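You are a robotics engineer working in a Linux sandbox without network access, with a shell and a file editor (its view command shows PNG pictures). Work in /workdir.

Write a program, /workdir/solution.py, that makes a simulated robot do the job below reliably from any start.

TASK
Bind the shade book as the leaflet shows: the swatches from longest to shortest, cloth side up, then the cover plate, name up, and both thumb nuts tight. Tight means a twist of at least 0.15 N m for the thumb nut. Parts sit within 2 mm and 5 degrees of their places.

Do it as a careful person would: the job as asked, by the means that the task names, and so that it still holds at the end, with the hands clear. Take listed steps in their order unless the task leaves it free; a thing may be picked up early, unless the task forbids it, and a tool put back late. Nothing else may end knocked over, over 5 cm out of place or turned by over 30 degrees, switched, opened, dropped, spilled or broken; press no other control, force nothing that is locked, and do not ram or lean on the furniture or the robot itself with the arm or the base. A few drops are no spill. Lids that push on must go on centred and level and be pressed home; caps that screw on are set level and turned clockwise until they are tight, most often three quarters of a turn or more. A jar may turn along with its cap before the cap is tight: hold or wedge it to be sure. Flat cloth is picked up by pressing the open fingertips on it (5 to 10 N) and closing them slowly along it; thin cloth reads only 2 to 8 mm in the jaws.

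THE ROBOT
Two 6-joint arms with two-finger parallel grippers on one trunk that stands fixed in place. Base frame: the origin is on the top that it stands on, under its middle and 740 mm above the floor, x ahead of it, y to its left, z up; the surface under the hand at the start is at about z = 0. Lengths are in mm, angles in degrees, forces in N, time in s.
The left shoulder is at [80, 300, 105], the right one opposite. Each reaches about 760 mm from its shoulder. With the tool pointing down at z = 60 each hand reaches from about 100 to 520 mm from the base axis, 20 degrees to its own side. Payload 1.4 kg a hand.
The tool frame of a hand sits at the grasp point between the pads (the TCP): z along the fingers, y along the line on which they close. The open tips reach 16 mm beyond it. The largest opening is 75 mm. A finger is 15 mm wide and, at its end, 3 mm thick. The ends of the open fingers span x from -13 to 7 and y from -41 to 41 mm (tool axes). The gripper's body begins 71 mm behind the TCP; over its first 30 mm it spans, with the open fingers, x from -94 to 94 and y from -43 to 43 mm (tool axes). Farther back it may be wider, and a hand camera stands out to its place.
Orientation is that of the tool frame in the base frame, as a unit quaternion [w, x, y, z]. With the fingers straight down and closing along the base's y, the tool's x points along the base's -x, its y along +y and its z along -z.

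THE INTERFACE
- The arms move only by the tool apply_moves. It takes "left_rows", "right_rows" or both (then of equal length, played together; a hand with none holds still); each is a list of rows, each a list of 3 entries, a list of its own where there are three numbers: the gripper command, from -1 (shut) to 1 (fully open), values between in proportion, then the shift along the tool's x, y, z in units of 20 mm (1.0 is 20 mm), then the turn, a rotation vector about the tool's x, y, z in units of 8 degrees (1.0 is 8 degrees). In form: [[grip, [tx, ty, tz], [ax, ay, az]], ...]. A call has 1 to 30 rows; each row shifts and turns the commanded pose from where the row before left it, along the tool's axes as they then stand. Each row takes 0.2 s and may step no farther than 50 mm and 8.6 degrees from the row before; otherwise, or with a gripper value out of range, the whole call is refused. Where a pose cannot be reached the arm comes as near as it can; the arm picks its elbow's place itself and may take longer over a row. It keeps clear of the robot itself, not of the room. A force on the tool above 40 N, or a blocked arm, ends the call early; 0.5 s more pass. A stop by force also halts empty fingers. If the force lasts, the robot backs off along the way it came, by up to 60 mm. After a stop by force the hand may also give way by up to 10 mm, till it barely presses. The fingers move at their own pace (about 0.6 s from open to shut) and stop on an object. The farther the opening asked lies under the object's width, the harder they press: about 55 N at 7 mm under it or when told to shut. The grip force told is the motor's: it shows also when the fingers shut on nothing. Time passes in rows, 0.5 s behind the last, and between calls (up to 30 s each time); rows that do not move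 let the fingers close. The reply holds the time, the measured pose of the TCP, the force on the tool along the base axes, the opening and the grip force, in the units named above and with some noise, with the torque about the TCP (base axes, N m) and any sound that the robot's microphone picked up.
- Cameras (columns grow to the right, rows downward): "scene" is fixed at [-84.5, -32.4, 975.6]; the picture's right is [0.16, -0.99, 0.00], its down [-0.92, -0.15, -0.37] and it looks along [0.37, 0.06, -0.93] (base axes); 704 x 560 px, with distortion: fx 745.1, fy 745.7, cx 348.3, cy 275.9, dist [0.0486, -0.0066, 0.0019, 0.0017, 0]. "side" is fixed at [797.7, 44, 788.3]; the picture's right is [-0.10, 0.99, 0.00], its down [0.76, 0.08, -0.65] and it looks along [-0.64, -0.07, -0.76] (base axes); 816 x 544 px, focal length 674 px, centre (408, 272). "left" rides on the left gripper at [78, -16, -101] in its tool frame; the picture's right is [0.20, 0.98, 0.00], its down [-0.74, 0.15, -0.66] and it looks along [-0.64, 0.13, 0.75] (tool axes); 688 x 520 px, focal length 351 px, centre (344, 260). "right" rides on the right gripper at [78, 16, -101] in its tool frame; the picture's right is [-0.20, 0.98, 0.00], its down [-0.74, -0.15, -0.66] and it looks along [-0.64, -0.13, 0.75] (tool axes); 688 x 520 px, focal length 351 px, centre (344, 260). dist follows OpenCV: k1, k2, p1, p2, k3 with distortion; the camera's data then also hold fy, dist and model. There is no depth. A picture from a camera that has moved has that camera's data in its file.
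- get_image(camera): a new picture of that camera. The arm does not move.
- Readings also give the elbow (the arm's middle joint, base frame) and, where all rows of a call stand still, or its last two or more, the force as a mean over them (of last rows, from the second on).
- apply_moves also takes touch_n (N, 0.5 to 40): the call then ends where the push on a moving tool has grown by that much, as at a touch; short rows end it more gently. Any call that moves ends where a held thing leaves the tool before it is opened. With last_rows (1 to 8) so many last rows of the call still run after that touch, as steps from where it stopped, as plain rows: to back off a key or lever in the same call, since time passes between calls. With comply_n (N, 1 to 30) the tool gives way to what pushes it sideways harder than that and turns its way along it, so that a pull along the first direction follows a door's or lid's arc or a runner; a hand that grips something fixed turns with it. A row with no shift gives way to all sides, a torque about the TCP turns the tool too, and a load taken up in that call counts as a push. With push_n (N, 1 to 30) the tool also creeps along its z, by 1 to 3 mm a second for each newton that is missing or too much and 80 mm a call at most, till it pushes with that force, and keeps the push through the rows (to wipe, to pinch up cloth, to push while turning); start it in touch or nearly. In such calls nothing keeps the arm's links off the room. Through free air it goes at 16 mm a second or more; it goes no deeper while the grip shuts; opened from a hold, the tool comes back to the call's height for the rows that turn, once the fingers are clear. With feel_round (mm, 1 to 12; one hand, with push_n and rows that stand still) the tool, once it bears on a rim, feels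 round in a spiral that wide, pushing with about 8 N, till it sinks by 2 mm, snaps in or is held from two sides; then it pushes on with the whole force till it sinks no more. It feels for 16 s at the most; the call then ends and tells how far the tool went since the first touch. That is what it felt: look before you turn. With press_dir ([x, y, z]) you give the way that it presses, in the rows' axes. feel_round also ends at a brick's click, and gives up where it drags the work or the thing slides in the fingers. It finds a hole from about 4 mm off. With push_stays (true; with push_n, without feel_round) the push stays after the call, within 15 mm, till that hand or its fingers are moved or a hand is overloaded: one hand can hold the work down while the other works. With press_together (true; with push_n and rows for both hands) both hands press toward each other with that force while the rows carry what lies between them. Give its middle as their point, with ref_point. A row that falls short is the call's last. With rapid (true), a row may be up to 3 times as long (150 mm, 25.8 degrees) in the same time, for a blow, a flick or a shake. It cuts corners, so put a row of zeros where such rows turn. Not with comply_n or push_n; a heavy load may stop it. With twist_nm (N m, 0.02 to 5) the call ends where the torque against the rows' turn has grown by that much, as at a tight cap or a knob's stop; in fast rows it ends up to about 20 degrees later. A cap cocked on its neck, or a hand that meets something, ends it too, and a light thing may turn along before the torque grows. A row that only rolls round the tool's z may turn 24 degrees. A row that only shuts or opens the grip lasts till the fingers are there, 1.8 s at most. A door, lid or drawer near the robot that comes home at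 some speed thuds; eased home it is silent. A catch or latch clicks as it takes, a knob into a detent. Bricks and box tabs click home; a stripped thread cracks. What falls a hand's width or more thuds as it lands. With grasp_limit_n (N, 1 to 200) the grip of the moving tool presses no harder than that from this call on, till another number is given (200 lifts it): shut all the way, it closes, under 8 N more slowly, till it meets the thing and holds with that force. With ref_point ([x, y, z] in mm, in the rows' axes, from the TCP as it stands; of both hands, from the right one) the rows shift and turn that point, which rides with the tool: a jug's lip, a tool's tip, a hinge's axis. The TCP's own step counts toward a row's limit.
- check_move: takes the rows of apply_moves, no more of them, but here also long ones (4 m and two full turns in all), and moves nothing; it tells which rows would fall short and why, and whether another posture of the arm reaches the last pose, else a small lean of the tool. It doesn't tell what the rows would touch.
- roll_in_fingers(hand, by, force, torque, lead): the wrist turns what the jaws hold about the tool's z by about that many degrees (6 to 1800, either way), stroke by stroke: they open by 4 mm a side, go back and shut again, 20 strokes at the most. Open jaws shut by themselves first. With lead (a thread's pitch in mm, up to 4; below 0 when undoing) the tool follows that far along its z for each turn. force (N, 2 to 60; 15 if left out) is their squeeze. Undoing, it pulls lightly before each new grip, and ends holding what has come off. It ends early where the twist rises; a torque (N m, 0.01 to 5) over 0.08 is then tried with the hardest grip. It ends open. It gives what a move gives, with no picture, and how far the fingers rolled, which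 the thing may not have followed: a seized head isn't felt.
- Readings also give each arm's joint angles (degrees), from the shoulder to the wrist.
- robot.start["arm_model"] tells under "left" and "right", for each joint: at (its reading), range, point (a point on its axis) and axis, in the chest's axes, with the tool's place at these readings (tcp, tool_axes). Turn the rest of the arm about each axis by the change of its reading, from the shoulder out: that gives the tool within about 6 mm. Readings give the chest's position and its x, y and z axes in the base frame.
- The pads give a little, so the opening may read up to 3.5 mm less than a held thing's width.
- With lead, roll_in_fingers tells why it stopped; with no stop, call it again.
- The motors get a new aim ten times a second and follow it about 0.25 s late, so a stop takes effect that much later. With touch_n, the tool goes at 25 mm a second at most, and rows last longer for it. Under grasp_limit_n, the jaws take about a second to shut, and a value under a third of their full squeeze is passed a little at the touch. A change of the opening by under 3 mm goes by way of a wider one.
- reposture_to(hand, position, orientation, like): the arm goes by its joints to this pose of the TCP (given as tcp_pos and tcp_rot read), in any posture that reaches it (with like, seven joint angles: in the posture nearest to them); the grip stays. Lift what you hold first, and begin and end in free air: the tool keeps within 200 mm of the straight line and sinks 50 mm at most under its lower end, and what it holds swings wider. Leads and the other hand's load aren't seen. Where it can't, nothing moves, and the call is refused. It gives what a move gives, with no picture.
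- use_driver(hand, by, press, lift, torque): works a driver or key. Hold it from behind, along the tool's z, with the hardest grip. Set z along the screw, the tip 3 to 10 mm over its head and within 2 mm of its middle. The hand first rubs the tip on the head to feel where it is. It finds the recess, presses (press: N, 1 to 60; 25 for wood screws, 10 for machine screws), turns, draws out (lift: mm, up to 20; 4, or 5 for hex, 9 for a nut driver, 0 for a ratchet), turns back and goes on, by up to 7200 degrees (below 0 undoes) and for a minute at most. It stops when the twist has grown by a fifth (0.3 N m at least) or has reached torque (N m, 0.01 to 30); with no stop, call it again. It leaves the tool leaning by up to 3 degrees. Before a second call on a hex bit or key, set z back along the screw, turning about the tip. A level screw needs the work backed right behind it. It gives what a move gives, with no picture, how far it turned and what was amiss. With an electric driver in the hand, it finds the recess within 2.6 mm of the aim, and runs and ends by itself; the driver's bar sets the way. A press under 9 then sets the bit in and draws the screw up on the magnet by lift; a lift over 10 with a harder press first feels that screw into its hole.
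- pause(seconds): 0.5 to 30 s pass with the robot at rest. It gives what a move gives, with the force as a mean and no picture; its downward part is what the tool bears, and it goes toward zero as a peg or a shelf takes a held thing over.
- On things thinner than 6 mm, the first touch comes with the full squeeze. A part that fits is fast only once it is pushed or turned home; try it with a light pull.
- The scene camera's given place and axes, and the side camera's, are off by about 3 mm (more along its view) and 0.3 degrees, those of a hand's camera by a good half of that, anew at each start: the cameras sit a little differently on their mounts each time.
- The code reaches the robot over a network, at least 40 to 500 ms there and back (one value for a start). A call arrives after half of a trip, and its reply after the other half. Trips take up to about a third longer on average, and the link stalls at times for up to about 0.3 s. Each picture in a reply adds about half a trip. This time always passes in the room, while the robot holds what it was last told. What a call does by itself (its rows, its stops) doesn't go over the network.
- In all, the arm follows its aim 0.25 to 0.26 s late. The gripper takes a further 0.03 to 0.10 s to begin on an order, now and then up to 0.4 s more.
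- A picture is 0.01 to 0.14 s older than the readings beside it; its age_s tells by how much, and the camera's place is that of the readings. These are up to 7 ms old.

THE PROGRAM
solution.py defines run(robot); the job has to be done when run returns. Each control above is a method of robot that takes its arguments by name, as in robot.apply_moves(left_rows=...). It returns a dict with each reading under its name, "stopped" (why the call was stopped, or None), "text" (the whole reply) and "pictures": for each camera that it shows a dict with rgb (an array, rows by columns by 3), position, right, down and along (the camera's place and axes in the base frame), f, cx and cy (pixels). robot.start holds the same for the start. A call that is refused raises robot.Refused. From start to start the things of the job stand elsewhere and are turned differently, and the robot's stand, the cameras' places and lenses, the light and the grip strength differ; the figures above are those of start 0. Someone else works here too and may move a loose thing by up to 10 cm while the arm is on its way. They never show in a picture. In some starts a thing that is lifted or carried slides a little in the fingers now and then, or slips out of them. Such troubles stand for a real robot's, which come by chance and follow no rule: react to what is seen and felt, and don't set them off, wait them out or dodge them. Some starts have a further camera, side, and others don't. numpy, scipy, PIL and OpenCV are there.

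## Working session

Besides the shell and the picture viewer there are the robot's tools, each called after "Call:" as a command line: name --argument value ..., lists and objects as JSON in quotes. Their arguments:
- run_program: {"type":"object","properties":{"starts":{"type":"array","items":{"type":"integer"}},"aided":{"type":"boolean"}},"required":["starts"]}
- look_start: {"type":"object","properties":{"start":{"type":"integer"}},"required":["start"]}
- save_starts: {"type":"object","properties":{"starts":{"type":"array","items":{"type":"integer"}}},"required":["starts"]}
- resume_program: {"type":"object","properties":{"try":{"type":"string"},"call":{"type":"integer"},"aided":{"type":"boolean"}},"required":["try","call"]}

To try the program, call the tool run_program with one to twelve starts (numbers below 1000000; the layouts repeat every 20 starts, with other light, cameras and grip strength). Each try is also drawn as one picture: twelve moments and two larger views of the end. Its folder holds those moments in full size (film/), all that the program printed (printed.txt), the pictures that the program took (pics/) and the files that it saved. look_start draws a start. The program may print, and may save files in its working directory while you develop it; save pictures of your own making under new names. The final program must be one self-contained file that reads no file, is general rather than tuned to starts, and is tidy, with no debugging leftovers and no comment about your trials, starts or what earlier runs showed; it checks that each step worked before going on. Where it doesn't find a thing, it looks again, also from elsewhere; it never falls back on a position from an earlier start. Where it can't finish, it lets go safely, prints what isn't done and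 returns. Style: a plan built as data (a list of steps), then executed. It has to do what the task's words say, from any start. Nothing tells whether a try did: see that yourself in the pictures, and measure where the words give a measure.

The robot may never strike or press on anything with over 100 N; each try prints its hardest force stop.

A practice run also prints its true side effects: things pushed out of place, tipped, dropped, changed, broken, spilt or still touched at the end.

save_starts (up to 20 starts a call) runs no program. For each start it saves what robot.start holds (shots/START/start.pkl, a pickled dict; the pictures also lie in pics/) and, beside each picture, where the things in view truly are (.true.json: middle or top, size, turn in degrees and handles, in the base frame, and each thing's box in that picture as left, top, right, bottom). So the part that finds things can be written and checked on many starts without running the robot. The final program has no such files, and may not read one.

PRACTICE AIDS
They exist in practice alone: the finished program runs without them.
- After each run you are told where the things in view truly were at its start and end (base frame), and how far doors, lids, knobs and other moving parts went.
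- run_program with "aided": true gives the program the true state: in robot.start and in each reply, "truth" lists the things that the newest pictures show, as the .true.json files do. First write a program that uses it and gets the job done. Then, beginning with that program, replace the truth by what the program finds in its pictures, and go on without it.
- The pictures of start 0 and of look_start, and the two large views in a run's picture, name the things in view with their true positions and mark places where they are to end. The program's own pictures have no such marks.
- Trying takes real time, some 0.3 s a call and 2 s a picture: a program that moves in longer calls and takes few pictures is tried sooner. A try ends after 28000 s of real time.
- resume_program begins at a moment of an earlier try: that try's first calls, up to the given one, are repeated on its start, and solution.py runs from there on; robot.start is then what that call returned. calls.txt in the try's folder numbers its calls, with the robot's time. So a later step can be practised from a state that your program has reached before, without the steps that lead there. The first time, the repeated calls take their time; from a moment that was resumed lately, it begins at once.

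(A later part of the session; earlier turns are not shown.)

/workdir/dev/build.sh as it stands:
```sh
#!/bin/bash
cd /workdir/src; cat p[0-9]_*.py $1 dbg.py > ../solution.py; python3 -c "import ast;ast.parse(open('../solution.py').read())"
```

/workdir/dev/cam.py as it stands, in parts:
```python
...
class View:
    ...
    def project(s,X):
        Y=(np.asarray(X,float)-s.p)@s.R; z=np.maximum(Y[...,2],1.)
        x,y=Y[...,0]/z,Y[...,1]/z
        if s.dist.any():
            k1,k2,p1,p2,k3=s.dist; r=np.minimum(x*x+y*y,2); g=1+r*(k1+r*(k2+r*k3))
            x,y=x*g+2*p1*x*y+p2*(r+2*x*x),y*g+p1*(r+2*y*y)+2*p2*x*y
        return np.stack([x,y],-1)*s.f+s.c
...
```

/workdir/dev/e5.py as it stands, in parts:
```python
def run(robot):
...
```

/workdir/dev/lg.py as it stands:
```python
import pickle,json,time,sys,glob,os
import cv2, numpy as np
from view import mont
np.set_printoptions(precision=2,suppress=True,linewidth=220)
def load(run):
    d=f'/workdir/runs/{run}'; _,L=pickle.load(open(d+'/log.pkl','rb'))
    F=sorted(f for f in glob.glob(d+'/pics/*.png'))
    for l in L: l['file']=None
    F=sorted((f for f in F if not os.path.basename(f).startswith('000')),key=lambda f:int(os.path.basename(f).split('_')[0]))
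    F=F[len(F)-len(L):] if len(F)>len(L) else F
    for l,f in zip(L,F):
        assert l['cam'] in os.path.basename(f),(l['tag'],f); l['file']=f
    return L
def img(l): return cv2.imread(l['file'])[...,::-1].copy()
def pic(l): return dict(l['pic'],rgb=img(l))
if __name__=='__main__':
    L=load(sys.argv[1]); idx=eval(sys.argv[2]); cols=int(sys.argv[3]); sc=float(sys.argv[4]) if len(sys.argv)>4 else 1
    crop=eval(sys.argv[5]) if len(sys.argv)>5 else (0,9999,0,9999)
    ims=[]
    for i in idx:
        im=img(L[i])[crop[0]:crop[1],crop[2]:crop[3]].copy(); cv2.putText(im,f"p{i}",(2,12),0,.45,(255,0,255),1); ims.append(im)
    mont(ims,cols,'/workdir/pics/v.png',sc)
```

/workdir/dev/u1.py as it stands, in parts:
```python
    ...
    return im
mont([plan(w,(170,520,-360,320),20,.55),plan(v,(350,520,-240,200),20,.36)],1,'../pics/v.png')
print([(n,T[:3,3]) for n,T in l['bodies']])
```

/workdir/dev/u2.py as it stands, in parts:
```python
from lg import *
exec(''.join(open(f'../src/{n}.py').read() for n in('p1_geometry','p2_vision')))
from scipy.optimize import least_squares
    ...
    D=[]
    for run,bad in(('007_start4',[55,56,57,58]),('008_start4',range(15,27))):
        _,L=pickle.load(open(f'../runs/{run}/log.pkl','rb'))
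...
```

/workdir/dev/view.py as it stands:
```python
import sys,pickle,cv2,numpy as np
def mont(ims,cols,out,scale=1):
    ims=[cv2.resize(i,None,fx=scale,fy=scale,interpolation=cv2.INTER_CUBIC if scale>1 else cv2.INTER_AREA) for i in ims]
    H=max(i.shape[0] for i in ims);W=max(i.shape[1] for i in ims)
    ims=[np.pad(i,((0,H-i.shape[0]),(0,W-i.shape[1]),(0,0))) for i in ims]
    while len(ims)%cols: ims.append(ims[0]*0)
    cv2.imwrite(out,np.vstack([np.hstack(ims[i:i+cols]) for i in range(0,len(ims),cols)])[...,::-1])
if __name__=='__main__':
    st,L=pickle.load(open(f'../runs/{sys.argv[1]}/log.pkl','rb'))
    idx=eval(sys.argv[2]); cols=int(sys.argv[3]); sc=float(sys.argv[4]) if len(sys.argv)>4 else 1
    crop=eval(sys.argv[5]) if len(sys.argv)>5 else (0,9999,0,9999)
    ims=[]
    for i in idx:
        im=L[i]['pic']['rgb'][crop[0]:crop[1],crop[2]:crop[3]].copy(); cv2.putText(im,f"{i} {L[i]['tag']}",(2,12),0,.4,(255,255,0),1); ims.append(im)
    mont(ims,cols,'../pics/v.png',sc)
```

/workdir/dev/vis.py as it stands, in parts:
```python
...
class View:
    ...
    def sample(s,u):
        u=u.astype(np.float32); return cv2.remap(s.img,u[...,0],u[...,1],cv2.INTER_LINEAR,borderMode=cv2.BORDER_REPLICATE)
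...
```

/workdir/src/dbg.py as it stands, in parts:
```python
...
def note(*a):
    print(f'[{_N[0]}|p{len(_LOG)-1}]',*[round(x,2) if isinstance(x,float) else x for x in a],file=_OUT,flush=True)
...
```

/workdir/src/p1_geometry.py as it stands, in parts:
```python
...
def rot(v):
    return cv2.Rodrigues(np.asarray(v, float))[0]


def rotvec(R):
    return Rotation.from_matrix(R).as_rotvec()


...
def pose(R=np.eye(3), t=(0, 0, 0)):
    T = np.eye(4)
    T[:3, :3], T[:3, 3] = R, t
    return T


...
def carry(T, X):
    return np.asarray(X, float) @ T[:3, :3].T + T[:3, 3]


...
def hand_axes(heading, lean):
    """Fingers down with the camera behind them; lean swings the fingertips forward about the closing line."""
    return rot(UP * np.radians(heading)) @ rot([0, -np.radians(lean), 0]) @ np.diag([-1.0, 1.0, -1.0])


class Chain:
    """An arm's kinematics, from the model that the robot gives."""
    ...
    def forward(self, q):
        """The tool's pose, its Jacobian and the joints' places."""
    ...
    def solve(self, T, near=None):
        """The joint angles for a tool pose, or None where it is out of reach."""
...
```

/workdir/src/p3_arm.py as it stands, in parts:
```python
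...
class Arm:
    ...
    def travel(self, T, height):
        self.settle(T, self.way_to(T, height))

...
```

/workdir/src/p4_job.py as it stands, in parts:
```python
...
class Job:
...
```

```bash
cd /workdir/dev; grep -v "^\[4|p1\] \[{" ../runs/008_start0/out.txt | cut -c1-200 | tail -22;  grep -v "^\[4|p1\] \[{" ../runs/008_start19/out.txt | cut -c1-200 | tail -20; python3 - <<'EOF'
from lg import *
ims=[]
for run in('008_start0','008_start19'):
    L=load(run)
    for i in range(2,10):
        im=img(L[i])[:390,60:620].copy(); cv2.putText(im,f"{run[4:]} p{i}",(2,12),0,.45,(255,0,255),1); ims.append(im)
mont(ims,4,'../pics/v.png',.7)
EOF
```

```text
[4|p1] G [[  1.     0.     0.    -3.47]
 [ -0.     1.     0.   -10.62]
 [  0.     0.     1.     0.  ]
 [  0.     0.     0.     1.  ]]
[7|p2]   look r tool [ 130.7 -231.6  105.1] d [ -6.5 -10.3   0.4] turn [ 0.7  0.5 -0.9] boa36/41 blu58/70 yel25/25 pin43/44 tea7/8 cov15/15
[7|p2] nut [ 128.46 -227.66   18.  ] 0 70 0 0
[9|p3]   look r tool [ 129.8 -231.6  104.2] d [-0.2 -0.  -0.1] turn [ 0.7  0.5 -1. ] boa36/41 blu63/70 yel24/24 pin40/41 tea6/8 cov17/17
[9|p3] nut [ 128.46 -227.66   18.  ] 0 30 0 0
[11|p4]   look r tool [ 129.5 -232.3  103.4] d [-0.  -0.1 -0. ] turn [ 0.7  0.5 -1. ] boa35/40 blu62/70 yel20/20 pin39/39 tea6/6 cov14/14
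[11|p4] nut [ 128.46 -227.66   18.  ] 0 30 60 10
[13|p5]   look r tool [ 124.7 -225.4   65.9] d [ 0.4  1.9 -0.4] turn [ 0.7  0.2 -0.4] boa9/9 bac2/2 blu11/17 yel14/14 pin110/110
[13|p5] nut [ 128.46 -227.66   18.  ] 0 30 -60 10
[15|p6]   look r tool [ 278.3 -330.4   93.7] d [1.8 0.7 2.2] turn [ 1.3 -0.4 -0.9] boa24/24 blu79/90 cov31/31
[15|p6] nut [ 278.43 -324.71   12.  ] 90 70 0 0
[17|p7]   look r tool [ 278.9 -325.1   52.6] d [ 0.3 -0.5 -0.8] turn [ 1.9 -0.2 -0.8] boa31/31 blu51/60 cov8/8
[17|p7] nut [ 278.43 -324.71   12.  ] 90 30 0 0
[19|p8]   look r tool [ 275.  -328.5   53.8] d [-3.  -2.6  1. ] turn [ 0.9 -0.  -1.3] boa3/3 blu45/62 pin38/38 cov41/42
[19|p8] nut [ 278.43 -324.71   12.  ] 90 30 60 10
[22|p9]   look r tool [ 282.8 -320.3   50.6] d [4.4 3.7 0.2] turn [ 1.1 -0.5 -0.8] boa37/37 cov36/39
[22|p9] nut [ 278.43 -324.71   12.  ] 90 30 -60 10
[22|p9] real 61.93 sim 68.2
 [ 0.    1.    0.   -1.93]
 [ 0.    0.    1.    0.  ]
 [ 0.    0.    0.    1.  ]]
[6|p2]   look r tool [ 181.  -223.4  103. ] d [-0.5 -7.3  4.7] turn [-3.6  1.4  1. ] boa7/7 blu22/23 pin18/20
[6|p2] nut [ 182.26 -215.31   18.  ] 0 70 0 0
[8|p3]   look r tool [ 187.5 -212.7   59.7] d [ 0.2 -2.6 -4.1] turn [-3.   1.6  0.8] boa10/10 blu15/18 pin21/21
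[8|p3] nut [ 182.26 -215.31   18.  ] 0 30 0 0
[10|p4]   look r tool [ 187.3 -212.8   59.4] d [-0.  -0.  -0.1] turn [-2.9  1.5  0.8] boa10/10 blu13/18 pin18/19
[10|p4] nut [ 182.26 -215.31   18.  ] 0 30 60 10
[12|p5]   look r tool [ 175.1 -216.9   50. ] d [ 0.   2.2 -2.1] turn [-2.9  2.1  0.9] boa17/17 blu63/82
[12|p5] nut [ 182.26 -215.31   18.  ] 0 30 -60 10
[14|p6]   look r tool [ 310.2 -251.2   93.6] d [-3.1  6.8  1.2] turn [-1.2  2.5  0.9] boa11/11 blu90/97 yel81/81 cov18/21
[14|p6] nut [ 312.41 -259.88   11.  ] 51 70 0 0
[16|p7]   look r tool [ 309.7 -263.3   55.1] d [-1.4 -1.7  5.3] turn [-2.4  2.3  0.6] blu58/65 yel1/1
[16|p7] nut [ 312.41 -259.88   11.  ] 51 30 0 0
[18|p8]   look r tool [ 313.3 -260.    45. ] d [ 1.3  0.1 -6.2] turn [-1.7  2.7  1.1] boa28/28 blu48/62 pin21/21 cov0/4
[18|p8] nut [ 312.41 -259.88   11.  ] 51 30 60 10
[21|p9]   look r tool [ 312.1 -256.7   49.6] d [ 0.1  2.3 -0.3] turn [-1.2  3.   1. ] boa37/37 cov55/55
[21|p9] nut [ 312.41 -259.88   11.  ] 51 30 -60 10
[21|p9] real 62.22 sim 71.5
```

View /workdir/pics/v.png

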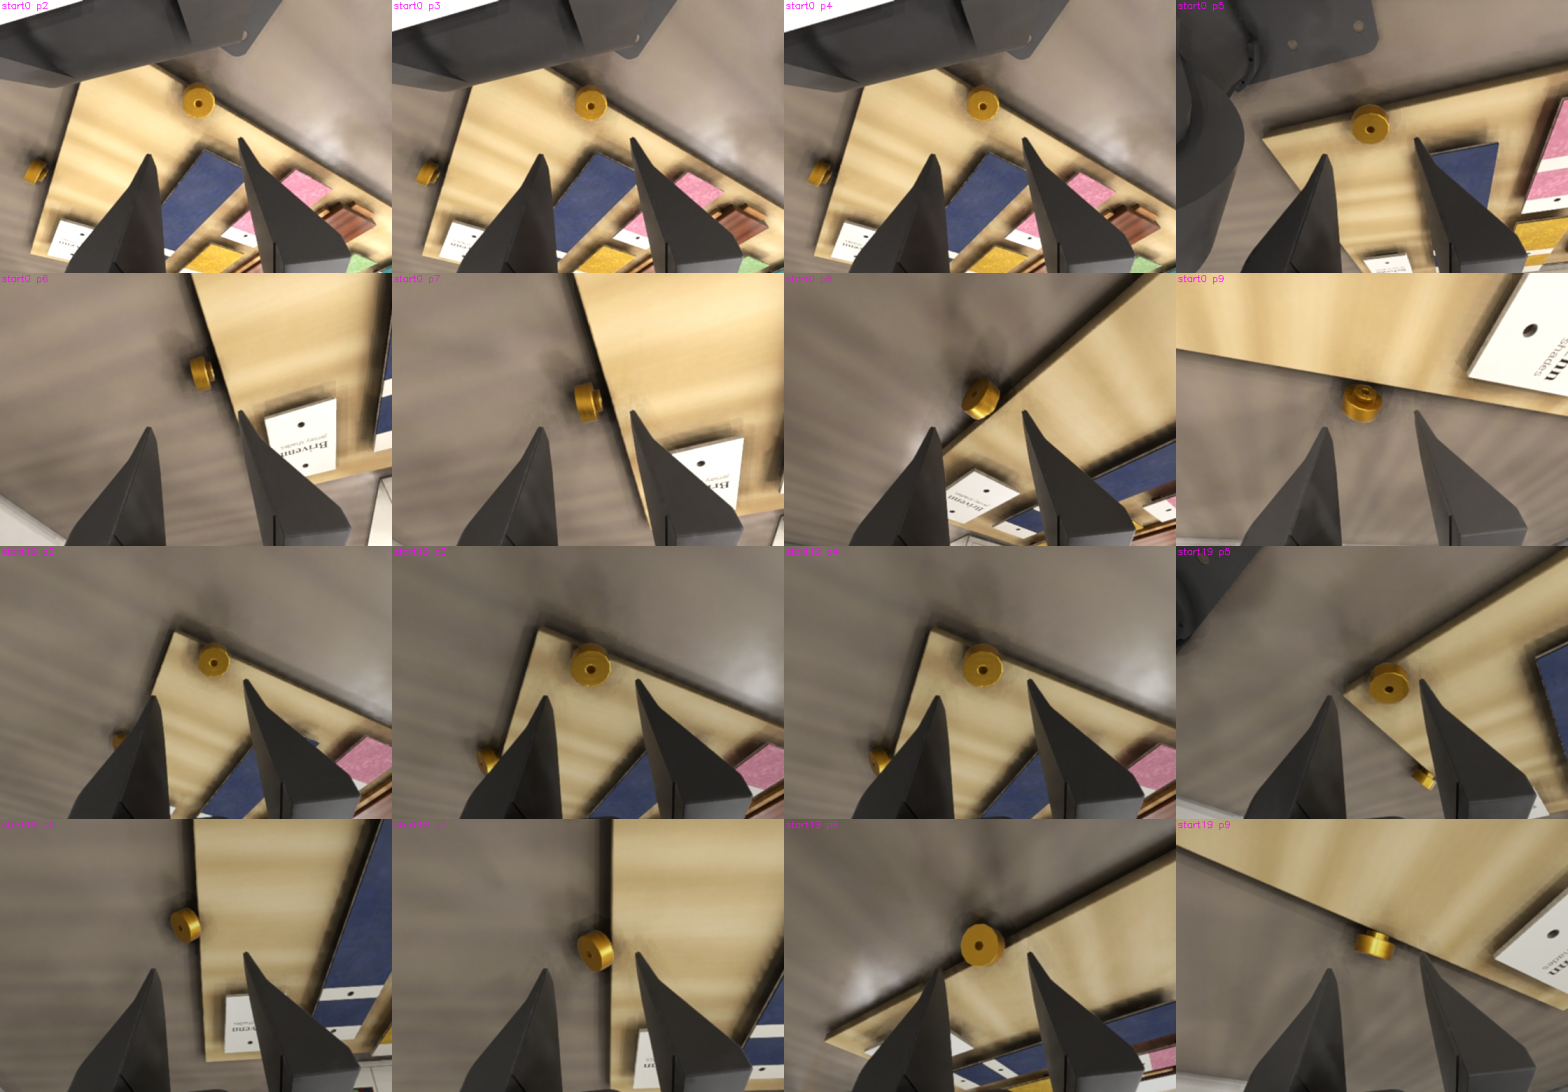

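```bash
cd /workdir/dev; cat > u3.py <<'EOF'
from lg import *
exec(''.join(open(f'../src/{n}.py').read() for n in('p1_geometry','p2_vision')))
def plan(v,B,area,z,c,g=10):
    x,y=np.meshgrid(np.arange(area[1],area[0],-c),np.arange(area[3],area[2],-c),indexing='ij')
    X=carry(B,np.stack([x,y,np.full(x.shape,float(z)-11)],-1)); im=v.sample(v.project(X)).astype(np.uint8).copy()
    for gx in range(int(area[0]//g+1)*g,int(area[1]),g):
        r=int(round((area[1]-gx)/c)); im[r,::6]=(0,0,255); cv2.putText(im,str(gx),(0,r),0,.35,(0,0,255))
    for gy in range(int(area[2]//g+1)*g,int(area[3]),g):
        r=int(round((area[3]-gy)/c)); im[::6,r]=(0,0,255); cv2.putText(im,str(gy),(r,10),0,.35,(0,0,255))
    return im
if __name__=='__main__':
    L=load('008_start4'); ims=[]
    for i,area,z in((12,(75,125,-220,-160),20),(14,(75,125,-220,-160),20),(15,(-130,-80,-220,-160),20),(35,(-130,-80,-220,-160),20),(14,(90,140,-70,-10),17),(12,(90,140,-70,-10),17)):
        v=View(pic(L[i])); v.T[:]=L[i]['T']; B=dict(L[i]['bodies'])['board']; ims.append(plan(v,B,area,z,.15))
    ims+= [cv2.resize(img(L[i])[r:r+83,c:c+100],(400,333),interpolation=cv2.INTER_CUBIC) for i,r,c in((25,160,290),(22,130,330))]
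    L=load('008_start0'); ims+=[cv2.resize(img(L[i])[r:r+83,c:c+100],(400,333),interpolation=cv2.INTER_CUBIC) for i,r,c in((7,145,290),(9,140,275))]
    L=load('008_start19'); ims+=[cv2.resize(img(L[i])[r:r+83,c:c+100],(400,333),interpolation=cv2.INTER_CUBIC) for i,r,c in((9,135,290),(8,140,290))]
    mont(ims,4,'../pics/v.png')
EOF
python3 u3.py
```

```text
(no output)
```

View /workdir/pics/v.png

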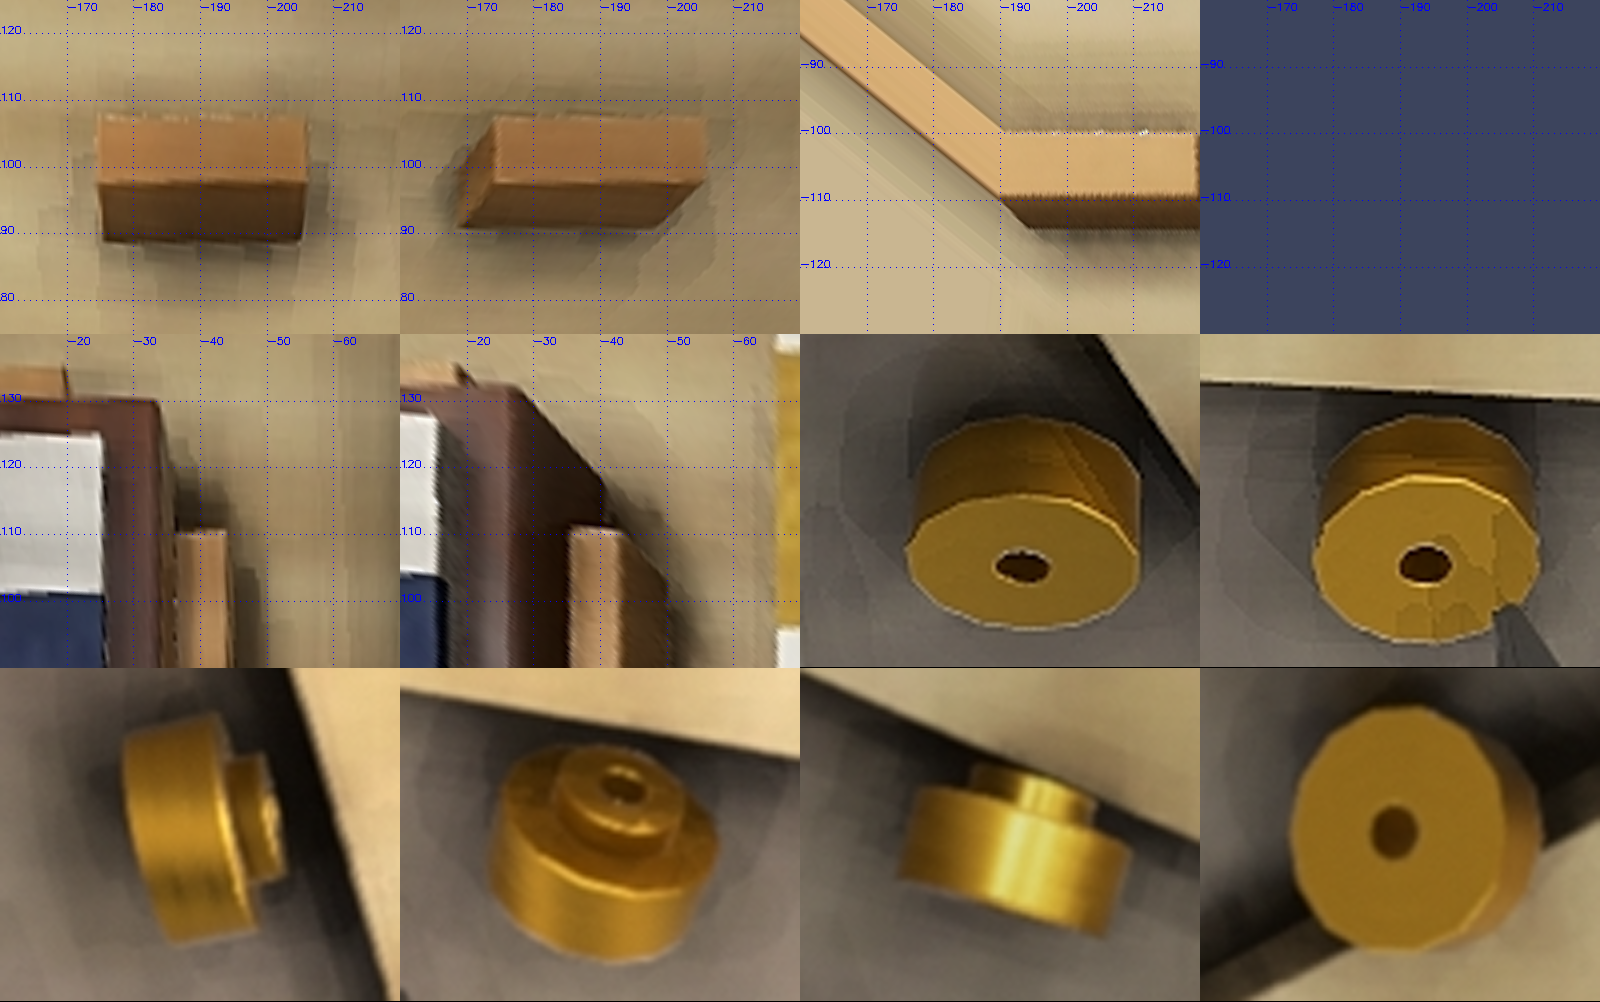

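```bash
cd /workdir; cat > dev/e6.py <<'EOF'


def run(robot):
    job = Job(robot)
    arm = job.arms[0]
    arm.travel(pose(hand_axes(0, 0), (260, -300, 90)), 90)
    def rows_for(poses):
        rows, now = [], arm.chain.forward(arm.command)[0]
        for goal in poses:
            shift, turn = goal[:3, 3] - now[:3, 3], rotvec(now[:3, :3].T @ goal[:3, :3])
            rows.append([0.0, (now[:3, :3].T @ shift / 20).tolist(), (np.degrees(turn) / 8).tolist()])
            now = goal
        return rows
    data = []
    first = True
    for heading in (-115, -95, -75, -50, -25, 0, 25, 50, 75, 95, 115):
        for lean in (-30, -15, 0, 15, 30):
            for side in (0, 20):
                R = rot([0, np.radians(side), 0]) @ hand_axes(heading, lean)
                radii = list(range(220, 65, -6))
                poses = [pose(R, np.array([60 + r, -300, 5.0]) - R @ [0, 0, 14.7]) for r in radii]
                r = robot.check_move(right_rows=rows_for(poses))
                if first or (heading, lean) in ((95, 0), (0, 0)):
                    note({k: v for k, v in r.items() if k != 'pictures'})
                    first = False
                data.append((heading, lean, side, poses, {k: v for k, v in r.items() if k != 'pictures'}))
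    _pk.dump(data, open('check.pkl', 'wb'))
EOF
dev/build.sh ../dev/e6.py
```

```text
(no output)
```

Call:
run_program --starts '[4]' --aided true

```text
start 4: the program ran to its end; ended at 29 s after 111 calls; force stops 0; side effects: none; picture: runs/009_start4/film.png
truly, at the start (base frame, mm): blue swatch middle [337.0, -210.0, 22.0], turned -90.0 degrees; red swatch middle [348.0, 260.0, 22.0], turned -90.0 degrees; green swatch middle [359.0, 80.0, 22.0], turned -90.0 degrees; black swatch middle [405.0, 170.0, 22.0], turned -90.0 degrees; yellow swatch middle [416.0, -120.0, 22.0], turned -90.0 degrees; pink swatch middle [256.0, -120.0, 22.0], turned -90.0 degrees; teal swatch middle [247.0, 170.0, 22.0], turned -90.0 degrees; cover plate middle [424.0, -300.0, 22.0], turned -90.0 degrees; thumb nut middle [182.0, -365.0, 7.0], turned -58.0 degrees; thumb nut middle [279.0, -370.0, 7.0], turned -141.0 degrees; shade book back middle [335.0, -20.0, 34.0], turned -90.0 degrees; shade book board middle [340.0, -20.0, 10.0], turned -90.0 degrees; shade book leaflet middle [623.0, -19.0, 133.0], turned -90.0 degrees
truly, at the end (base frame, mm): blue swatch middle [337.0, -210.0, 22.0], turned -90.0 degrees; red swatch middle [348.0, 260.0, 22.0], turned -90.0 degrees; green swatch middle [359.0, 80.0, 22.0], turned -90.0 degrees; black swatch middle [405.0, 170.0, 22.0], turned -90.0 degrees; yellow swatch middle [416.0, -120.0, 22.0], turned -90.0 degrees; pink swatch middle [256.0, -120.0, 22.0], turned -90.0 degrees; teal swatch middle [247.0, 170.0, 22.0], turned -90.0 degrees; cover plate middle [424.0, -300.0, 22.0], turned -90.0 degrees; thumb nut middle [182.0, -365.0, 7.0], turned -58.0 degrees; thumb nut middle [279.0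, -370.0, 7.0], turned -141.0 degrees; shade book back middle [335.0, -20.0, 34.0], turned -90.0 degrees; shade book board middle [340.0, -20.0, 10.0], turned -90.0 degrees; shade book leaflet middle [623.0, -19.0, 133.0], turned -90.0 degrees
```

```bash
cd /workdir/runs; cut -c1-1500 009_start4/out.txt
```

```text
[2|p-1] {'stopped': None, 'text': "right hand would fall short: row 15, 16, 17, 18, 19, 20, 21, 22, 23, 24, 25, 26 (row 15: the arm would meet the robot's body; short by 8.0 mm and 0.0 degrees; no clear posture reaches the last pose from here)", 'right hand would fall short': "row 15, 16, 17, 18, 19, 20, 21, 22, 23, 24, 25, 26 (row 15: the arm would meet the robot's body; short by 8.0 mm and 0.0 degrees; no clear posture reaches the last pose from here)", 'truth': [{'name': 'blue swatch', 'centre': [337.0, -210.0, 22.0], 'size': [56.0, 238.0, 3.0], 'yaw': -90.0, 'tilt': 0, 'foot_top_z': [20.0, 23.0]}, {'name': 'red swatch', 'centre': [348.0, 260.0, 22.0], 'size': [56.0, 216.0, 3.0], 'yaw': -90.0, 'tilt': 0, 'foot_top_z': [20.0, 23.0]}, {'name': 'green swatch', 'centre': [359.0, 80.0, 22.0], 'size': [56.0, 194.0, 3.0], 'yaw': -90.0, 'tilt': 0, 'foot_top_z': [20.0, 23.0]}, {'name': 'black swatch', 'centre': [405.0, 170.0, 22.0], 'size': [56.0, 172.0, 3.0], 'yaw': -90.0, 'tilt': 0, 'foot_top_z': [20.0, 23.0]}, {'name': 'yellow swatch', 'centre': [416.0, -120.0, 22.0], 'size': [56.0, 150.0, 3.0], 'yaw': -90.0, 'tilt': 0, 'foot_top_z': [20.0, 23.0]}, {'name': 'pink swatch', 'centre': [256.0, -120.0, 22.0], 'size': [56.0, 128.0, 3.0], 'yaw': -90.0, 'tilt': 0, 'foot_top_z': [20.0, 23.0]}, {'name': 'teal swatch', 'centre': [247.0, 170.0, 22.0], 'size': [56.0, 106.0, 3.0], 'yaw': -90.0, 'tilt': 0, 'foot_top_z': [20.0, 23.0]}, {'name': 'cover plate', 'centre': [424.0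, -300.0, 22.0], 's
[56|p-1] {'stopped': None, 'text': "right hand would fall short: row 12, 13, 14, 15, 16, 17, 18, 19, 20, 21, 22, 23, 24, 25, 26 (row 12: the arm would meet the robot's body; short by 9.0 mm and 0.0 degrees; no clear posture reaches the last pose from here)", 'right hand would fall short': "row 12, 13, 14, 15, 16, 17, 18, 19, 20, 21, 22, 23, 24, 25, 26 (row 12: the arm would meet the robot's body; short by 9.0 mm and 0.0 degrees; no clear posture reaches the last pose from here)", 'truth': [{'name': 'blue swatch', 'centre': [337.0, -210.0, 22.0], 'size': [56.0, 238.0, 3.0], 'yaw': -90.0, 'tilt': 0, 'foot_top_z': [20.0, 23.0]}, {'name': 'red swatch', 'centre': [348.0, 260.0, 22.0], 'size': [56.0, 216.0, 3.0], 'yaw': -90.0, 'tilt': 0, 'foot_top_z': [20.0, 23.0]}, {'name': 'green swatch', 'centre': [359.0, 80.0, 22.0], 'size': [56.0, 194.0, 3.0], 'yaw': -90.0, 'tilt': 0, 'foot_top_z': [20.0, 23.0]}, {'name': 'black swatch', 'centre': [405.0, 170.0, 22.0], 'size': [56.0, 172.0, 3.0], 'yaw': -90.0, 'tilt': 0, 'foot_top_z': [20.0, 23.0]}, {'name': 'yellow swatch', 'centre': [416.0, -120.0, 22.0], 'size': [56.0, 150.0, 3.0], 'yaw': -90.0, 'tilt': 0, 'foot_top_z': [20.0, 23.0]}, {'name': 'pink swatch', 'centre': [256.0, -120.0, 22.0], 'size': [56.0, 128.0, 3.0], 'yaw': -90.0, 'tilt': 0, 'foot_top_z': [20.0, 23.0]}, {'name': 'teal swatch', 'centre': [247.0, 170.0, 22.0], 'size': [56.0, 106.0, 3.0], 'yaw': -90.0, 'tilt': 0, 'foot_top_z': [20.0, 23.0]}, {'name': 'cover plate', 'centre': 
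[57|p-1] {'stopped': None, 'text': "right hand would fall short: row 19, 20, 21, 22, 23, 24, 25, 26 (row 19: the arm would meet the robot's body; short by 6.0 mm and 0.0 degrees; no clear posture reaches the last pose from here; it does with the tool turned by [-28.0, 0.0, 10.0] degrees about the base axes)", 'right hand would fall short': "row 19, 20, 21, 22, 23, 24, 25, 26 (row 19: the arm would meet the robot's body; short by 6.0 mm and 0.0 degrees; no clear posture reaches the last pose from here; it does with the tool turned by [-28.0, 0.0, 10.0] degrees about the base axes)", 'truth': [{'name': 'blue swatch', 'centre': [337.0, -210.0, 22.0], 'size': [56.0, 238.0, 3.0], 'yaw': -90.0, 'tilt': 0, 'foot_top_z': [20.0, 23.0]}, {'name': 'red swatch', 'centre': [348.0, 260.0, 22.0], 'size': [56.0, 216.0, 3.0], 'yaw': -90.0, 'tilt': 0, 'foot_top_z': [20.0, 23.0]}, {'name': 'green swatch', 'centre': [359.0, 80.0, 22.0], 'size': [56.0, 194.0, 3.0], 'yaw': -90.0, 'tilt': 0, 'foot_top_z': [20.0, 23.0]}, {'name': 'black swatch', 'centre': [405.0, 170.0, 22.0], 'size': [56.0, 172.0, 3.0], 'yaw': -90.0, 'tilt': 0, 'foot_top_z': [20.0, 23.0]}, {'name': 'yellow swatch', 'centre': [416.0, -120.0, 22.0], 'size': [56.0, 150.0, 3.0], 'yaw': -90.0, 'tilt': 0, 'foot_top_z': [20.0, 23.0]}, {'name': 'pink swatch', 'centre': [256.0, -120.0, 22.0], 'size': [56.0, 128.0, 3.0], 'yaw': -90.0, 'tilt': 0, 'foot_top_z': [20.0, 23.0]}, {'name': 'teal swatch', 'centre': [247.0, 170.0, 22.0], 'size': [56.
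[96|p-1] {'stopped': None, 'text': "right hand would fall short: row 17, 18, 19, 20, 21, 22, 23, 24, 25, 26 (row 17: the arm would meet the robot's body; short by 5.0 mm and 0.0 degrees; no clear posture reaches the last pose from here)", 'right hand would fall short': "row 17, 18, 19, 20, 21, 22, 23, 24, 25, 26 (row 17: the arm would meet the robot's body; short by 5.0 mm and 0.0 degrees; no clear posture reaches the last pose from here)", 'truth': [{'name': 'blue swatch', 'centre': [337.0, -210.0, 22.0], 'size': [56.0, 238.0, 3.0], 'yaw': -90.0, 'tilt': 0, 'foot_top_z': [20.0, 23.0]}, {'name': 'red swatch', 'centre': [348.0, 260.0, 22.0], 'size': [56.0, 216.0, 3.0], 'yaw': -90.0, 'tilt': 0, 'foot_top_z': [20.0, 23.0]}, {'name': 'green swatch', 'centre': [359.0, 80.0, 22.0], 'size': [56.0, 194.0, 3.0], 'yaw': -90.0, 'tilt': 0, 'foot_top_z': [20.0, 23.0]}, {'name': 'black swatch', 'centre': [405.0, 170.0, 22.0], 'size': [56.0, 172.0, 3.0], 'yaw': -90.0, 'tilt': 0, 'foot_top_z': [20.0, 23.0]}, {'name': 'yellow swatch', 'centre': [416.0, -120.0, 22.0], 'size': [56.0, 150.0, 3.0], 'yaw': -90.0, 'tilt': 0, 'foot_top_z': [20.0, 23.0]}, {'name': 'pink swatch', 'centre': [256.0, -120.0, 22.0], 'size': [56.0, 128.0, 3.0], 'yaw': -90.0, 'tilt': 0, 'foot_top_z': [20.0, 23.0]}, {'name': 'teal swatch', 'centre': [247.0, 170.0, 22.0], 'size': [56.0, 106.0, 3.0], 'yaw': -90.0, 'tilt': 0, 'foot_top_z': [20.0, 23.0]}, {'name': 'cover plate', 'centre': [424.0, -300.0, 22.0], 'size': [56.0, 84
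[97|p-1] {'stopped': None, 'text': "right hand would fall short: row 22, 23, 24, 25, 26 (row 22: the arm would meet the robot's body; short by 7.0 mm and 0.0 degrees; no clear posture reaches the last pose from here)", 'right hand would fall short': "row 22, 23, 24, 25, 26 (row 22: the arm would meet the robot's body; short by 7.0 mm and 0.0 degrees; no clear posture reaches the last pose from here)", 'truth': [{'name': 'blue swatch', 'centre': [337.0, -210.0, 22.0], 'size': [56.0, 238.0, 3.0], 'yaw': -90.0, 'tilt': 0, 'foot_top_z': [20.0, 23.0]}, {'name': 'red swatch', 'centre': [348.0, 260.0, 22.0], 'size': [56.0, 216.0, 3.0], 'yaw': -90.0, 'tilt': 0, 'foot_top_z': [20.0, 23.0]}, {'name': 'green swatch', 'centre': [359.0, 80.0, 22.0], 'size': [56.0, 194.0, 3.0], 'yaw': -90.0, 'tilt': 0, 'foot_top_z': [20.0, 23.0]}, {'name': 'black swatch', 'centre': [405.0, 170.0, 22.0], 'size': [56.0, 172.0, 3.0], 'yaw': -90.0, 'tilt': 0, 'foot_top_z': [20.0, 23.0]}, {'name': 'yellow swatch', 'centre': [416.0, -120.0, 22.0], 'size': [56.0, 150.0, 3.0], 'yaw': -90.0, 'tilt': 0, 'foot_top_z': [20.0, 23.0]}, {'name': 'pink swatch', 'centre': [256.0, -120.0, 22.0], 'size': [56.0, 128.0, 3.0], 'yaw': -90.0, 'tilt': 0, 'foot_top_z': [20.0, 23.0]}, {'name': 'teal swatch', 'centre': [247.0, 170.0, 22.0], 'size': [56.0, 106.0, 3.0], 'yaw': -90.0, 'tilt': 0, 'foot_top_z': [20.0, 23.0]}, {'name': 'cover plate', 'centre': [424.0, -300.0, 22.0], 'size': [56.0, 84.0, 4.0], 'yaw': -90.0, 'tilt': 0, 'foot
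[111|p-1] real 34.24 sim 6.0
```

```bash
cd /workdir/dev; cat > u4.py <<'EOF'
import pickle,re,numpy as np
D=pickle.load(open('../runs/009_start4/check.pkl','rb'))
tab={}
for h,l,s,P,r in D:
    m=re.search(r'short: row ([\d, ]+) \((.*?);',r['text'])
    rows=[int(x) for x in m.group(1).split(',')] if m else []
    k=26
    while k in rows: k-=1
    tab[h,l,s]=(f"{220-6*(k-1):3d}" if k else ' - ')+(('b' if 'body' in m.group(2) else 'r') if m else ' ')+('*' if rows and rows[0]<k else ' ')
for s in(0,20):
    print('side',s); print('     ',*[f'{h:5d}' for h in sorted({k[0] for k in tab})])
    for l in sorted({k[1] for k in tab}): print(f'{l:5d} ',*[tab[h,l,s] for h in sorted({k[0] for k in tab})])
print({re.sub(r'[\d.]+','',r['text'].split('(')[-1])[:70] for *_,r in D})
EOF
python3 u4.py; python3 - <<'EOF'
import json,numpy as np
for s in range(20):
    N={}
    for cam in('scene','side','right'):
        for t in json.load(open(f'/workdir/shots/{s}/pics/000_{cam}.true.json'))['things']:
            if 'nut' in t['name']: N[tuple(t['centre'])]=t['tilt']
            if 'board' in t['name']: b=t['centre'][:2]
    print(s,b,[(c,t,round(np.hypot(c[0]-60,c[1]+300))) for c,t in N.items()])
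EOF
```

```text
side 0
       -115   -95   -75   -50   -25     0    25    50    75    95   115
  -30  142b  118b   88b   70    70    94b  100b  106b   94b  118b  148b 
  -15  142b  130b  112b   76b   88b  130b  136b  118b  112b  124b  148b 
    0  142b  130b  130b  106b  118b  160b  160b  118b  124b  130b  142b 
   15  142b  130b  136b  124b  136b  196b  190b  124b  130b  130b  142b 
   30   - r  130r  136b  136b  166b  208b  190b  142b  130b  130r   - r 
side 20
       -115   -95   -75   -50   -25     0    25    50    75    95   115
  -30  136b   94b   76b   70    70r*  70r*  70r*  70    76b  100b  136b 
  -15  118b  100b   88b   70    70    82b   88b   70    88b  100b  118b 
    0  112b  100b  100b   76b   70   118b  118b   76b  100b  100b  112b 
   15  106b  100b  106b   94b   88b  154b  142b  100b  106b  100b  106b 
   30   - r   94b  106b  112b  112b  190b  172b  118b  106b   94b   - r 
{"row : the arm would meet the robot's body; short by  mm and  degrees; ", 'every row is in reach', ' is at the shoulder); short by  mm and  degrees; no clear posture reac', ' is at the shoulder); short by  mm and  degrees; another posture of th'}
0 [290.0, 30.0] [((132.0, -217.0, 18.0), 0, 110), ((282.0, -314.0, 12.0), 90, 222)]
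1 [290.0, -20.0] [((270.0, -364.0, 7.0), 0, 220), ((184.0, -398.0, 7.0), 0, 158)]
2 [340.0, 80.0] [((401.0, -294.0, 7.0), 0, 341), ((254.0, -276.0, 7.0), 0, 195)]
3 [340.0, -20.0] [((197.0, -362.0, 9.0), 18, 150), ((334.0, -397.0, 7.0), 0, 291)]
4 [340.0, -20.0] [((182.0, -365.0, 7.0), 0, 138), ((279.0, -370.0, 7.0), 0, 230)]
5 [340.0, 80.0] [((161.0, -198.0, 7.0), 0, 144), ((158.0, -257.0, 7.0), 0, 107)]
6 [340.0, -20.0] [((208.0, -395.0, 7.0), 0, 176), ((154.0, -143.0, 7.0), 0, 183)]
7 [340.0, 30.0] [((164.0, -6.0, 12.0), 90, 312), ((211.0, -223.0, 18.0), 0, 169)]
8 [340.0, 80.0] [((258.0, -219.0, 18.0), 0, 214), ((317.0, -268.0, 7.0), 0, 259)]
9 [340.0, -20.0] [((165.0, -54.0, 7.0), 0, 267), ((273.0, -385.0, 7.0), 0, 229)]
10 [340.0, 80.0] [((195.0, -226.0, 18.0), 0, 154), ((143.0, -77.0, 7.0), 0, 238)]
11 [340.0, -20.0] [((161.0, -107.0, 7.0), 0, 218), ((323.0, -294.0, 18.0), 0, 263)]
12 [340.0, 80.0] [((261.0, -269.0, 7.0), 0, 203), ((150.0, -168.0, 7.0), 0, 160)]
13 [340.0, -20.0] [((148.0, -163.0, 7.0), 0, 163), ((137.0, -314.0, 7.0), 0, 78)]
14 [340.0, -20.0] [((220.0, -396.0, 7.0), 0, 187), ((151.0, -304.0, 7.0), 0, 91)]
15 [340.0, -20.0] [((461.0, -384.0, 7.0), 0, 410), ((146.0, -228.0, 7.0), 0, 112)]
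16 [340.0, 30.0] [((339.0, -244.0, 18.0), 0, 285), ((249.0, -310.0, 9.0), 30, 189)]
17 [340.0, -20.0] [((227.0, -392.0, 7.0), 0, 191), ((146.0, -322.0, 7.0), 0, 89)]
18 [340.0, -20.0] [((171.0, -375.0, 7.0), 0, 134), ((475.0, -362.0, 9.0), 24, 420)]
19 [340.0, 80.0] [((185.0, -214.0, 18.0), 0, 152), ((315.0, -259.0, 11.0), 51, 258)]
```

```bash
cd /workdir/dev; cat > u5.py <<'EOF'
import pickle,re,numpy as np
exec(''.join(open(f'../src/{n}.py').read() for n in('p1_geometry',)))
np.set_printoptions(precision=0,suppress=True,linewidth=220)
st=pickle.load(open('../shots/4/start.pkl','rb')); ch=Chain(st['arm_model']['right'],np.array(st['chest position']))
D=pickle.load(open('../runs/009_start4/check.pkl','rb'))
def seg(p,a,b):
    t=np.clip((p-a)@(b-a)/((b-a)@(b-a)),0,1); return np.linalg.norm(p-a-t*(b-a))
out=[]
for h,l,s,P,r in D:
    m=re.search(r'short: row ([\d, ]+) \((.*?);',r['text'])
    rows=[int(x) for x in m.group(1).split(',')] if m else []
    k=26
    while k in rows: k-=1
    if not k: continue
    q=ch.solve(P[k-1])
    if q is None: print('noik',h,l,s); continue
    T,J,p=ch.forward(q); f=lambda x:carry(T,x)
    arm=lambda x:min(seg(f(x),p[1],p[2]),999)
    col=lambda x:seg(f(x),np.array([60,-300,0.]),np.array([60,-300,64.]))
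    print(h,l,s,220-6*(k-1),'b' if m and 'body' in m.group(2) else '-',np.degrees(q),'cam',np.array([arm([78,16,-101]),col([78,16,-101])]),'body',np.array([min(arm([-45,0,z]) for z in(-71,-100,-130,-165)),min(col([-45,0,z]) for z in(-71,-100,-130))]),'fing',np.array([arm([0,0,-60]),col([0,0,0]),min(arm([-30,y,-80]) for y in(-43,43))]),'wr',np.array([seg(p[3],p[1],p[2]),seg(p[4],p[1],p[2])])) if s==0 else 0
EOF
python3 u5.py
```

```text
-115 -30 0 142 b [-53. -12. 153.  54.  64.  58.] cam [153. 180.] body [117. 131.] fing [121. 139.  76.] wr [164. 166.]
-115 -15 0 142 b [-38. -26. 153.  56.  75.  77.] cam [169. 193.] body [109. 129.] fing [121. 140.  69.] wr [164. 163.]
-115 0 0 142 b [-18. -30. 151.  59.  90.  97.] cam [185. 208.] body [110. 132.] fing [126. 142.  71.] wr [172. 170.]
noik -115 15 0
noik -115 15 20
-95 -30 0 118 b [-50.  -4. 148.  59.  69.  41.] cam [125. 157.] body [128. 138.] fing [110. 118.  84.] wr [182. 184.]
-95 -15 0 130 b [-36. -18. 149.  57.  77.  58.] cam [148. 172.] body [124. 141.] fing [116. 130.  78.] wr [177. 180.]
-95 0 0 130 b [-19. -29. 150.  58.  90.  76.] cam [158. 180.] body [115. 136.] fing [114. 130.  69.] wr [174. 173.]
-95 15 0 130 b [  2. -29. 149.  62. 105.  97.] cam [170. 189.] body [110. 135.] fing [117. 130.  67.] wr [177. 172.]
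noik -95 30 0
-75 -30 0 88 b [-46.  -1. 145.  63.  76.  26.] cam [ 92. 130.] body [125. 135.] fing [93. 90. 91.] wr [189. 189.]
-75 -15 0 112 b [-33. -15. 147.  59.  80.  41.] cam [118. 145.] body [127. 144.] fing [104. 113.  87.] wr [184. 187.]
-75 0 0 130 b [-17. -25. 148.  56.  90.  58.] cam [137. 159.] body [129. 151.] fing [114. 130.  84.] wr [180. 186.]
-75 15 0 136 b [  2. -30. 150.  57. 105.  76.] cam [148. 166.] body [122. 147.] fing [116. 135.  77.] wr [175. 178.]
-75 30 0 136 b [ 22. -27. 150.  61. 120.  99.] cam [159. 173.] body [115. 140.] fing [117. 134.  70.] wr [174. 170.]
-50 -30 0 70 - [-33.   1. 143.  64.  82.  15.] cam [ 65. 112.] body [127. 138.] fing [ 87.  75. 105.] wr [195. 196.]
-50 -15 0 76 b [-27. -17. 148.  62.  84.  22.] cam [ 70. 104.] body [112. 129.] fing [76. 78. 86.] wr [180. 177.]
-50 0 0 106 b [-14. -27. 150.  58.  90.  36.] cam [ 91. 113.] body [120. 142.] fing [ 90. 106.  86.] wr [176. 177.]
-50 15 0 124 b [  2. -37. 153.  55. 102.  51.] cam [103. 118.] body [115. 143.] fing [ 97. 122.  80.] wr [166. 168.]
-50 30 0 136 b [ 21. -40. 156.  54. 118.  69.] cam [117. 126.] body [108. 139.] fing [102. 131.  73.] wr [156. 155.]
-25 -30 0 70 - [-16.   4. 140.  65.  86.   8.] cam [ 52. 107.] body [137. 148.] fing [ 92.  77. 123.] wr [203. 207.]
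-25 -15 0 88 b [-13. -10. 144.  61.  87.  12.] cam [54. 97.] body [133. 151.] fing [ 90.  91. 115.] wr [193. 198.]
-25 0 0 118 b [ -7. -21. 146.  55.  90.  18.] cam [62. 92.] body [141. 162.] fing [101. 118. 118.] wr [186. 196.]
-25 15 0 136 b [  1. -35. 152.  49.  96.  25.] cam [65. 82.] body [130. 160.] fing [103. 133. 110.] wr [168. 178.]
-25 30 0 166 b [ 11. -42. 158.  40. 107.  32.] cam [85. 90.] body [126. 162.] fing [119. 159. 114.] wr [149. 166.]
0 -30 0 94 b [ -0.  10. 134.  66.  90.  -0.] cam [ 59. 117.] body [163. 176.] fing [117. 101. 157.] wr [219. 231.]
0 -15 0 130 b [ -0.   0. 134.  60.  90.  -0.] cam [ 66. 113.] body [178. 196.] fing [132. 134. 170.] wr [217. 237.]
0 0 0 160 b [ -0. -10. 138.  52.  90.  -0.] cam [ 66. 101.] body [185. 207.] fing [142. 160. 175.] wr [208. 234.]
0 15 0 196 b [ -0. -18. 144.  39.  90.  -0.] cam [73. 98.] body [189. 219.] fing [159. 192. 185.] wr [194. 229.]
0 30 0 208 b [ -0. -32. 155.  27.  90.  -0.] cam [75. 84.] body [158. 196.] fing [155. 201. 172.] wr [159. 196.]
25 -30 0 100 b [ 14.  10. 134.  66.  95.  -9.] cam [ 58. 117.] body [165. 178.] fing [120. 107. 148.] wr [219. 231.]
25 -15 0 136 b [ 10.   0. 134.  60.  94. -15.] cam [ 69. 114.] body [180. 198.] fing [137. 139. 158.] wr [218. 238.]
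25 0 0 160 b [  5. -11. 139.  52.  90. -20.] cam [ 67. 102.] body [182. 203.] fing [142. 160. 157.] wr [206. 231.]
25 15 0 190 b [ -1. -19. 144.  41.  84. -25.] cam [75. 98.] body [183. 212.] fing [155. 187. 161.] wr [192. 224.]
25 30 0 190 b [ -9. -34. 155.  34.  74. -30.] cam [73. 80.] body [148. 183.] fing [141. 183. 137.] wr [158. 186.]
50 -30 0 106 b [ 28.   7. 136.  64. 101. -20.] cam [ 65. 119.] body [158. 171.] fing [119. 111. 131.] wr [213. 224.]
50 -15 0 118 b [ 21.  -7. 141.  59.  97. -28.] cam [ 68. 109.] body [151. 168.] fing [115. 120. 119.] wr [200. 212.]
50 0 0 118 b [ 13. -24. 148.  56.  90. -37.] cam [67. 94.] body [132. 153.] fing [102. 118.  97.] wr [181. 188.]
50 15 0 124 b [ -2. -37. 153.  55.  78. -51.] cam [74. 89.] body [115. 143.] fing [ 97. 122.  80.] wr [166. 168.]
50 30 0 142 b [-20. -39. 155.  53.  62. -68.] cam [93. 99.] body [114. 145.] fing [108. 137.  79.] wr [158. 159.]
75 -30 0 94 b [ 44.  -0. 144.  62. 105. -27.] cam [ 65. 111.] body [129. 140.] fing [99. 96. 95.] wr [191. 193.]
75 -15 0 112 b [ 33. -15. 147.  59. 100. -41.] cam [ 87. 119.] body [127. 144.] fing [104. 113.  87.] wr [184. 187.]
75 0 0 124 b [ 17. -26. 149.  57.  90. -58.] cam [105. 127.] body [123. 145.] fing [108. 124.  79.] wr [178. 180.]
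75 15 0 130 b [ -2. -32. 150.  58.  75. -76.] cam [118. 135.] body [116. 142.] fing [110. 129.  71.] wr [173. 173.]
75 30 0 130 b [ -24.  -29.  151.   63.   60. -100.] cam [132. 143.] body [109. 134.] fing [112. 128.  65.] wr [172. 164.]
95 -30 0 118 b [ 50.  -4. 148.  59. 111. -41.] cam [ 95. 131.] body [128. 138.] fing [110. 118.  84.] wr [182. 184.]
95 -15 0 124 b [ 37. -20. 150.  58. 103. -57.] cam [116. 142.] body [118. 136.] fing [110. 124.  73.] wr [175. 175.]
95 0 0 130 b [ 19. -29. 150.  58.  90. -76.] cam [134. 155.] body [115. 136.] fing [114. 130.  69.] wr [174. 173.]
95 15 0 130 b [ -2. -29. 149.  62.  75. -97.] cam [148. 166.] body [110. 135.] fing [117. 130.  67.] wr [177. 172.]
noik 95 30 0
115 -30 0 148 b [ 51. -12. 153.  53. 117. -60.] cam [132. 160.] body [121. 136.] fing [126. 145.  80.] wr [166. 170.]
115 -15 0 148 b [ 36. -25. 152.  55. 105. -78.] cam [152. 176.] body [115. 135.] fing [127. 146.  74.] wr [166. 168.]
115 0 0 142 b [ 18. -30. 151.  59.  90. -97.] cam [165. 187.] body [110. 132.] fing [126. 142.  72.] wr [172. 170.]
noik 115 15 0
noik 115 15 20
```

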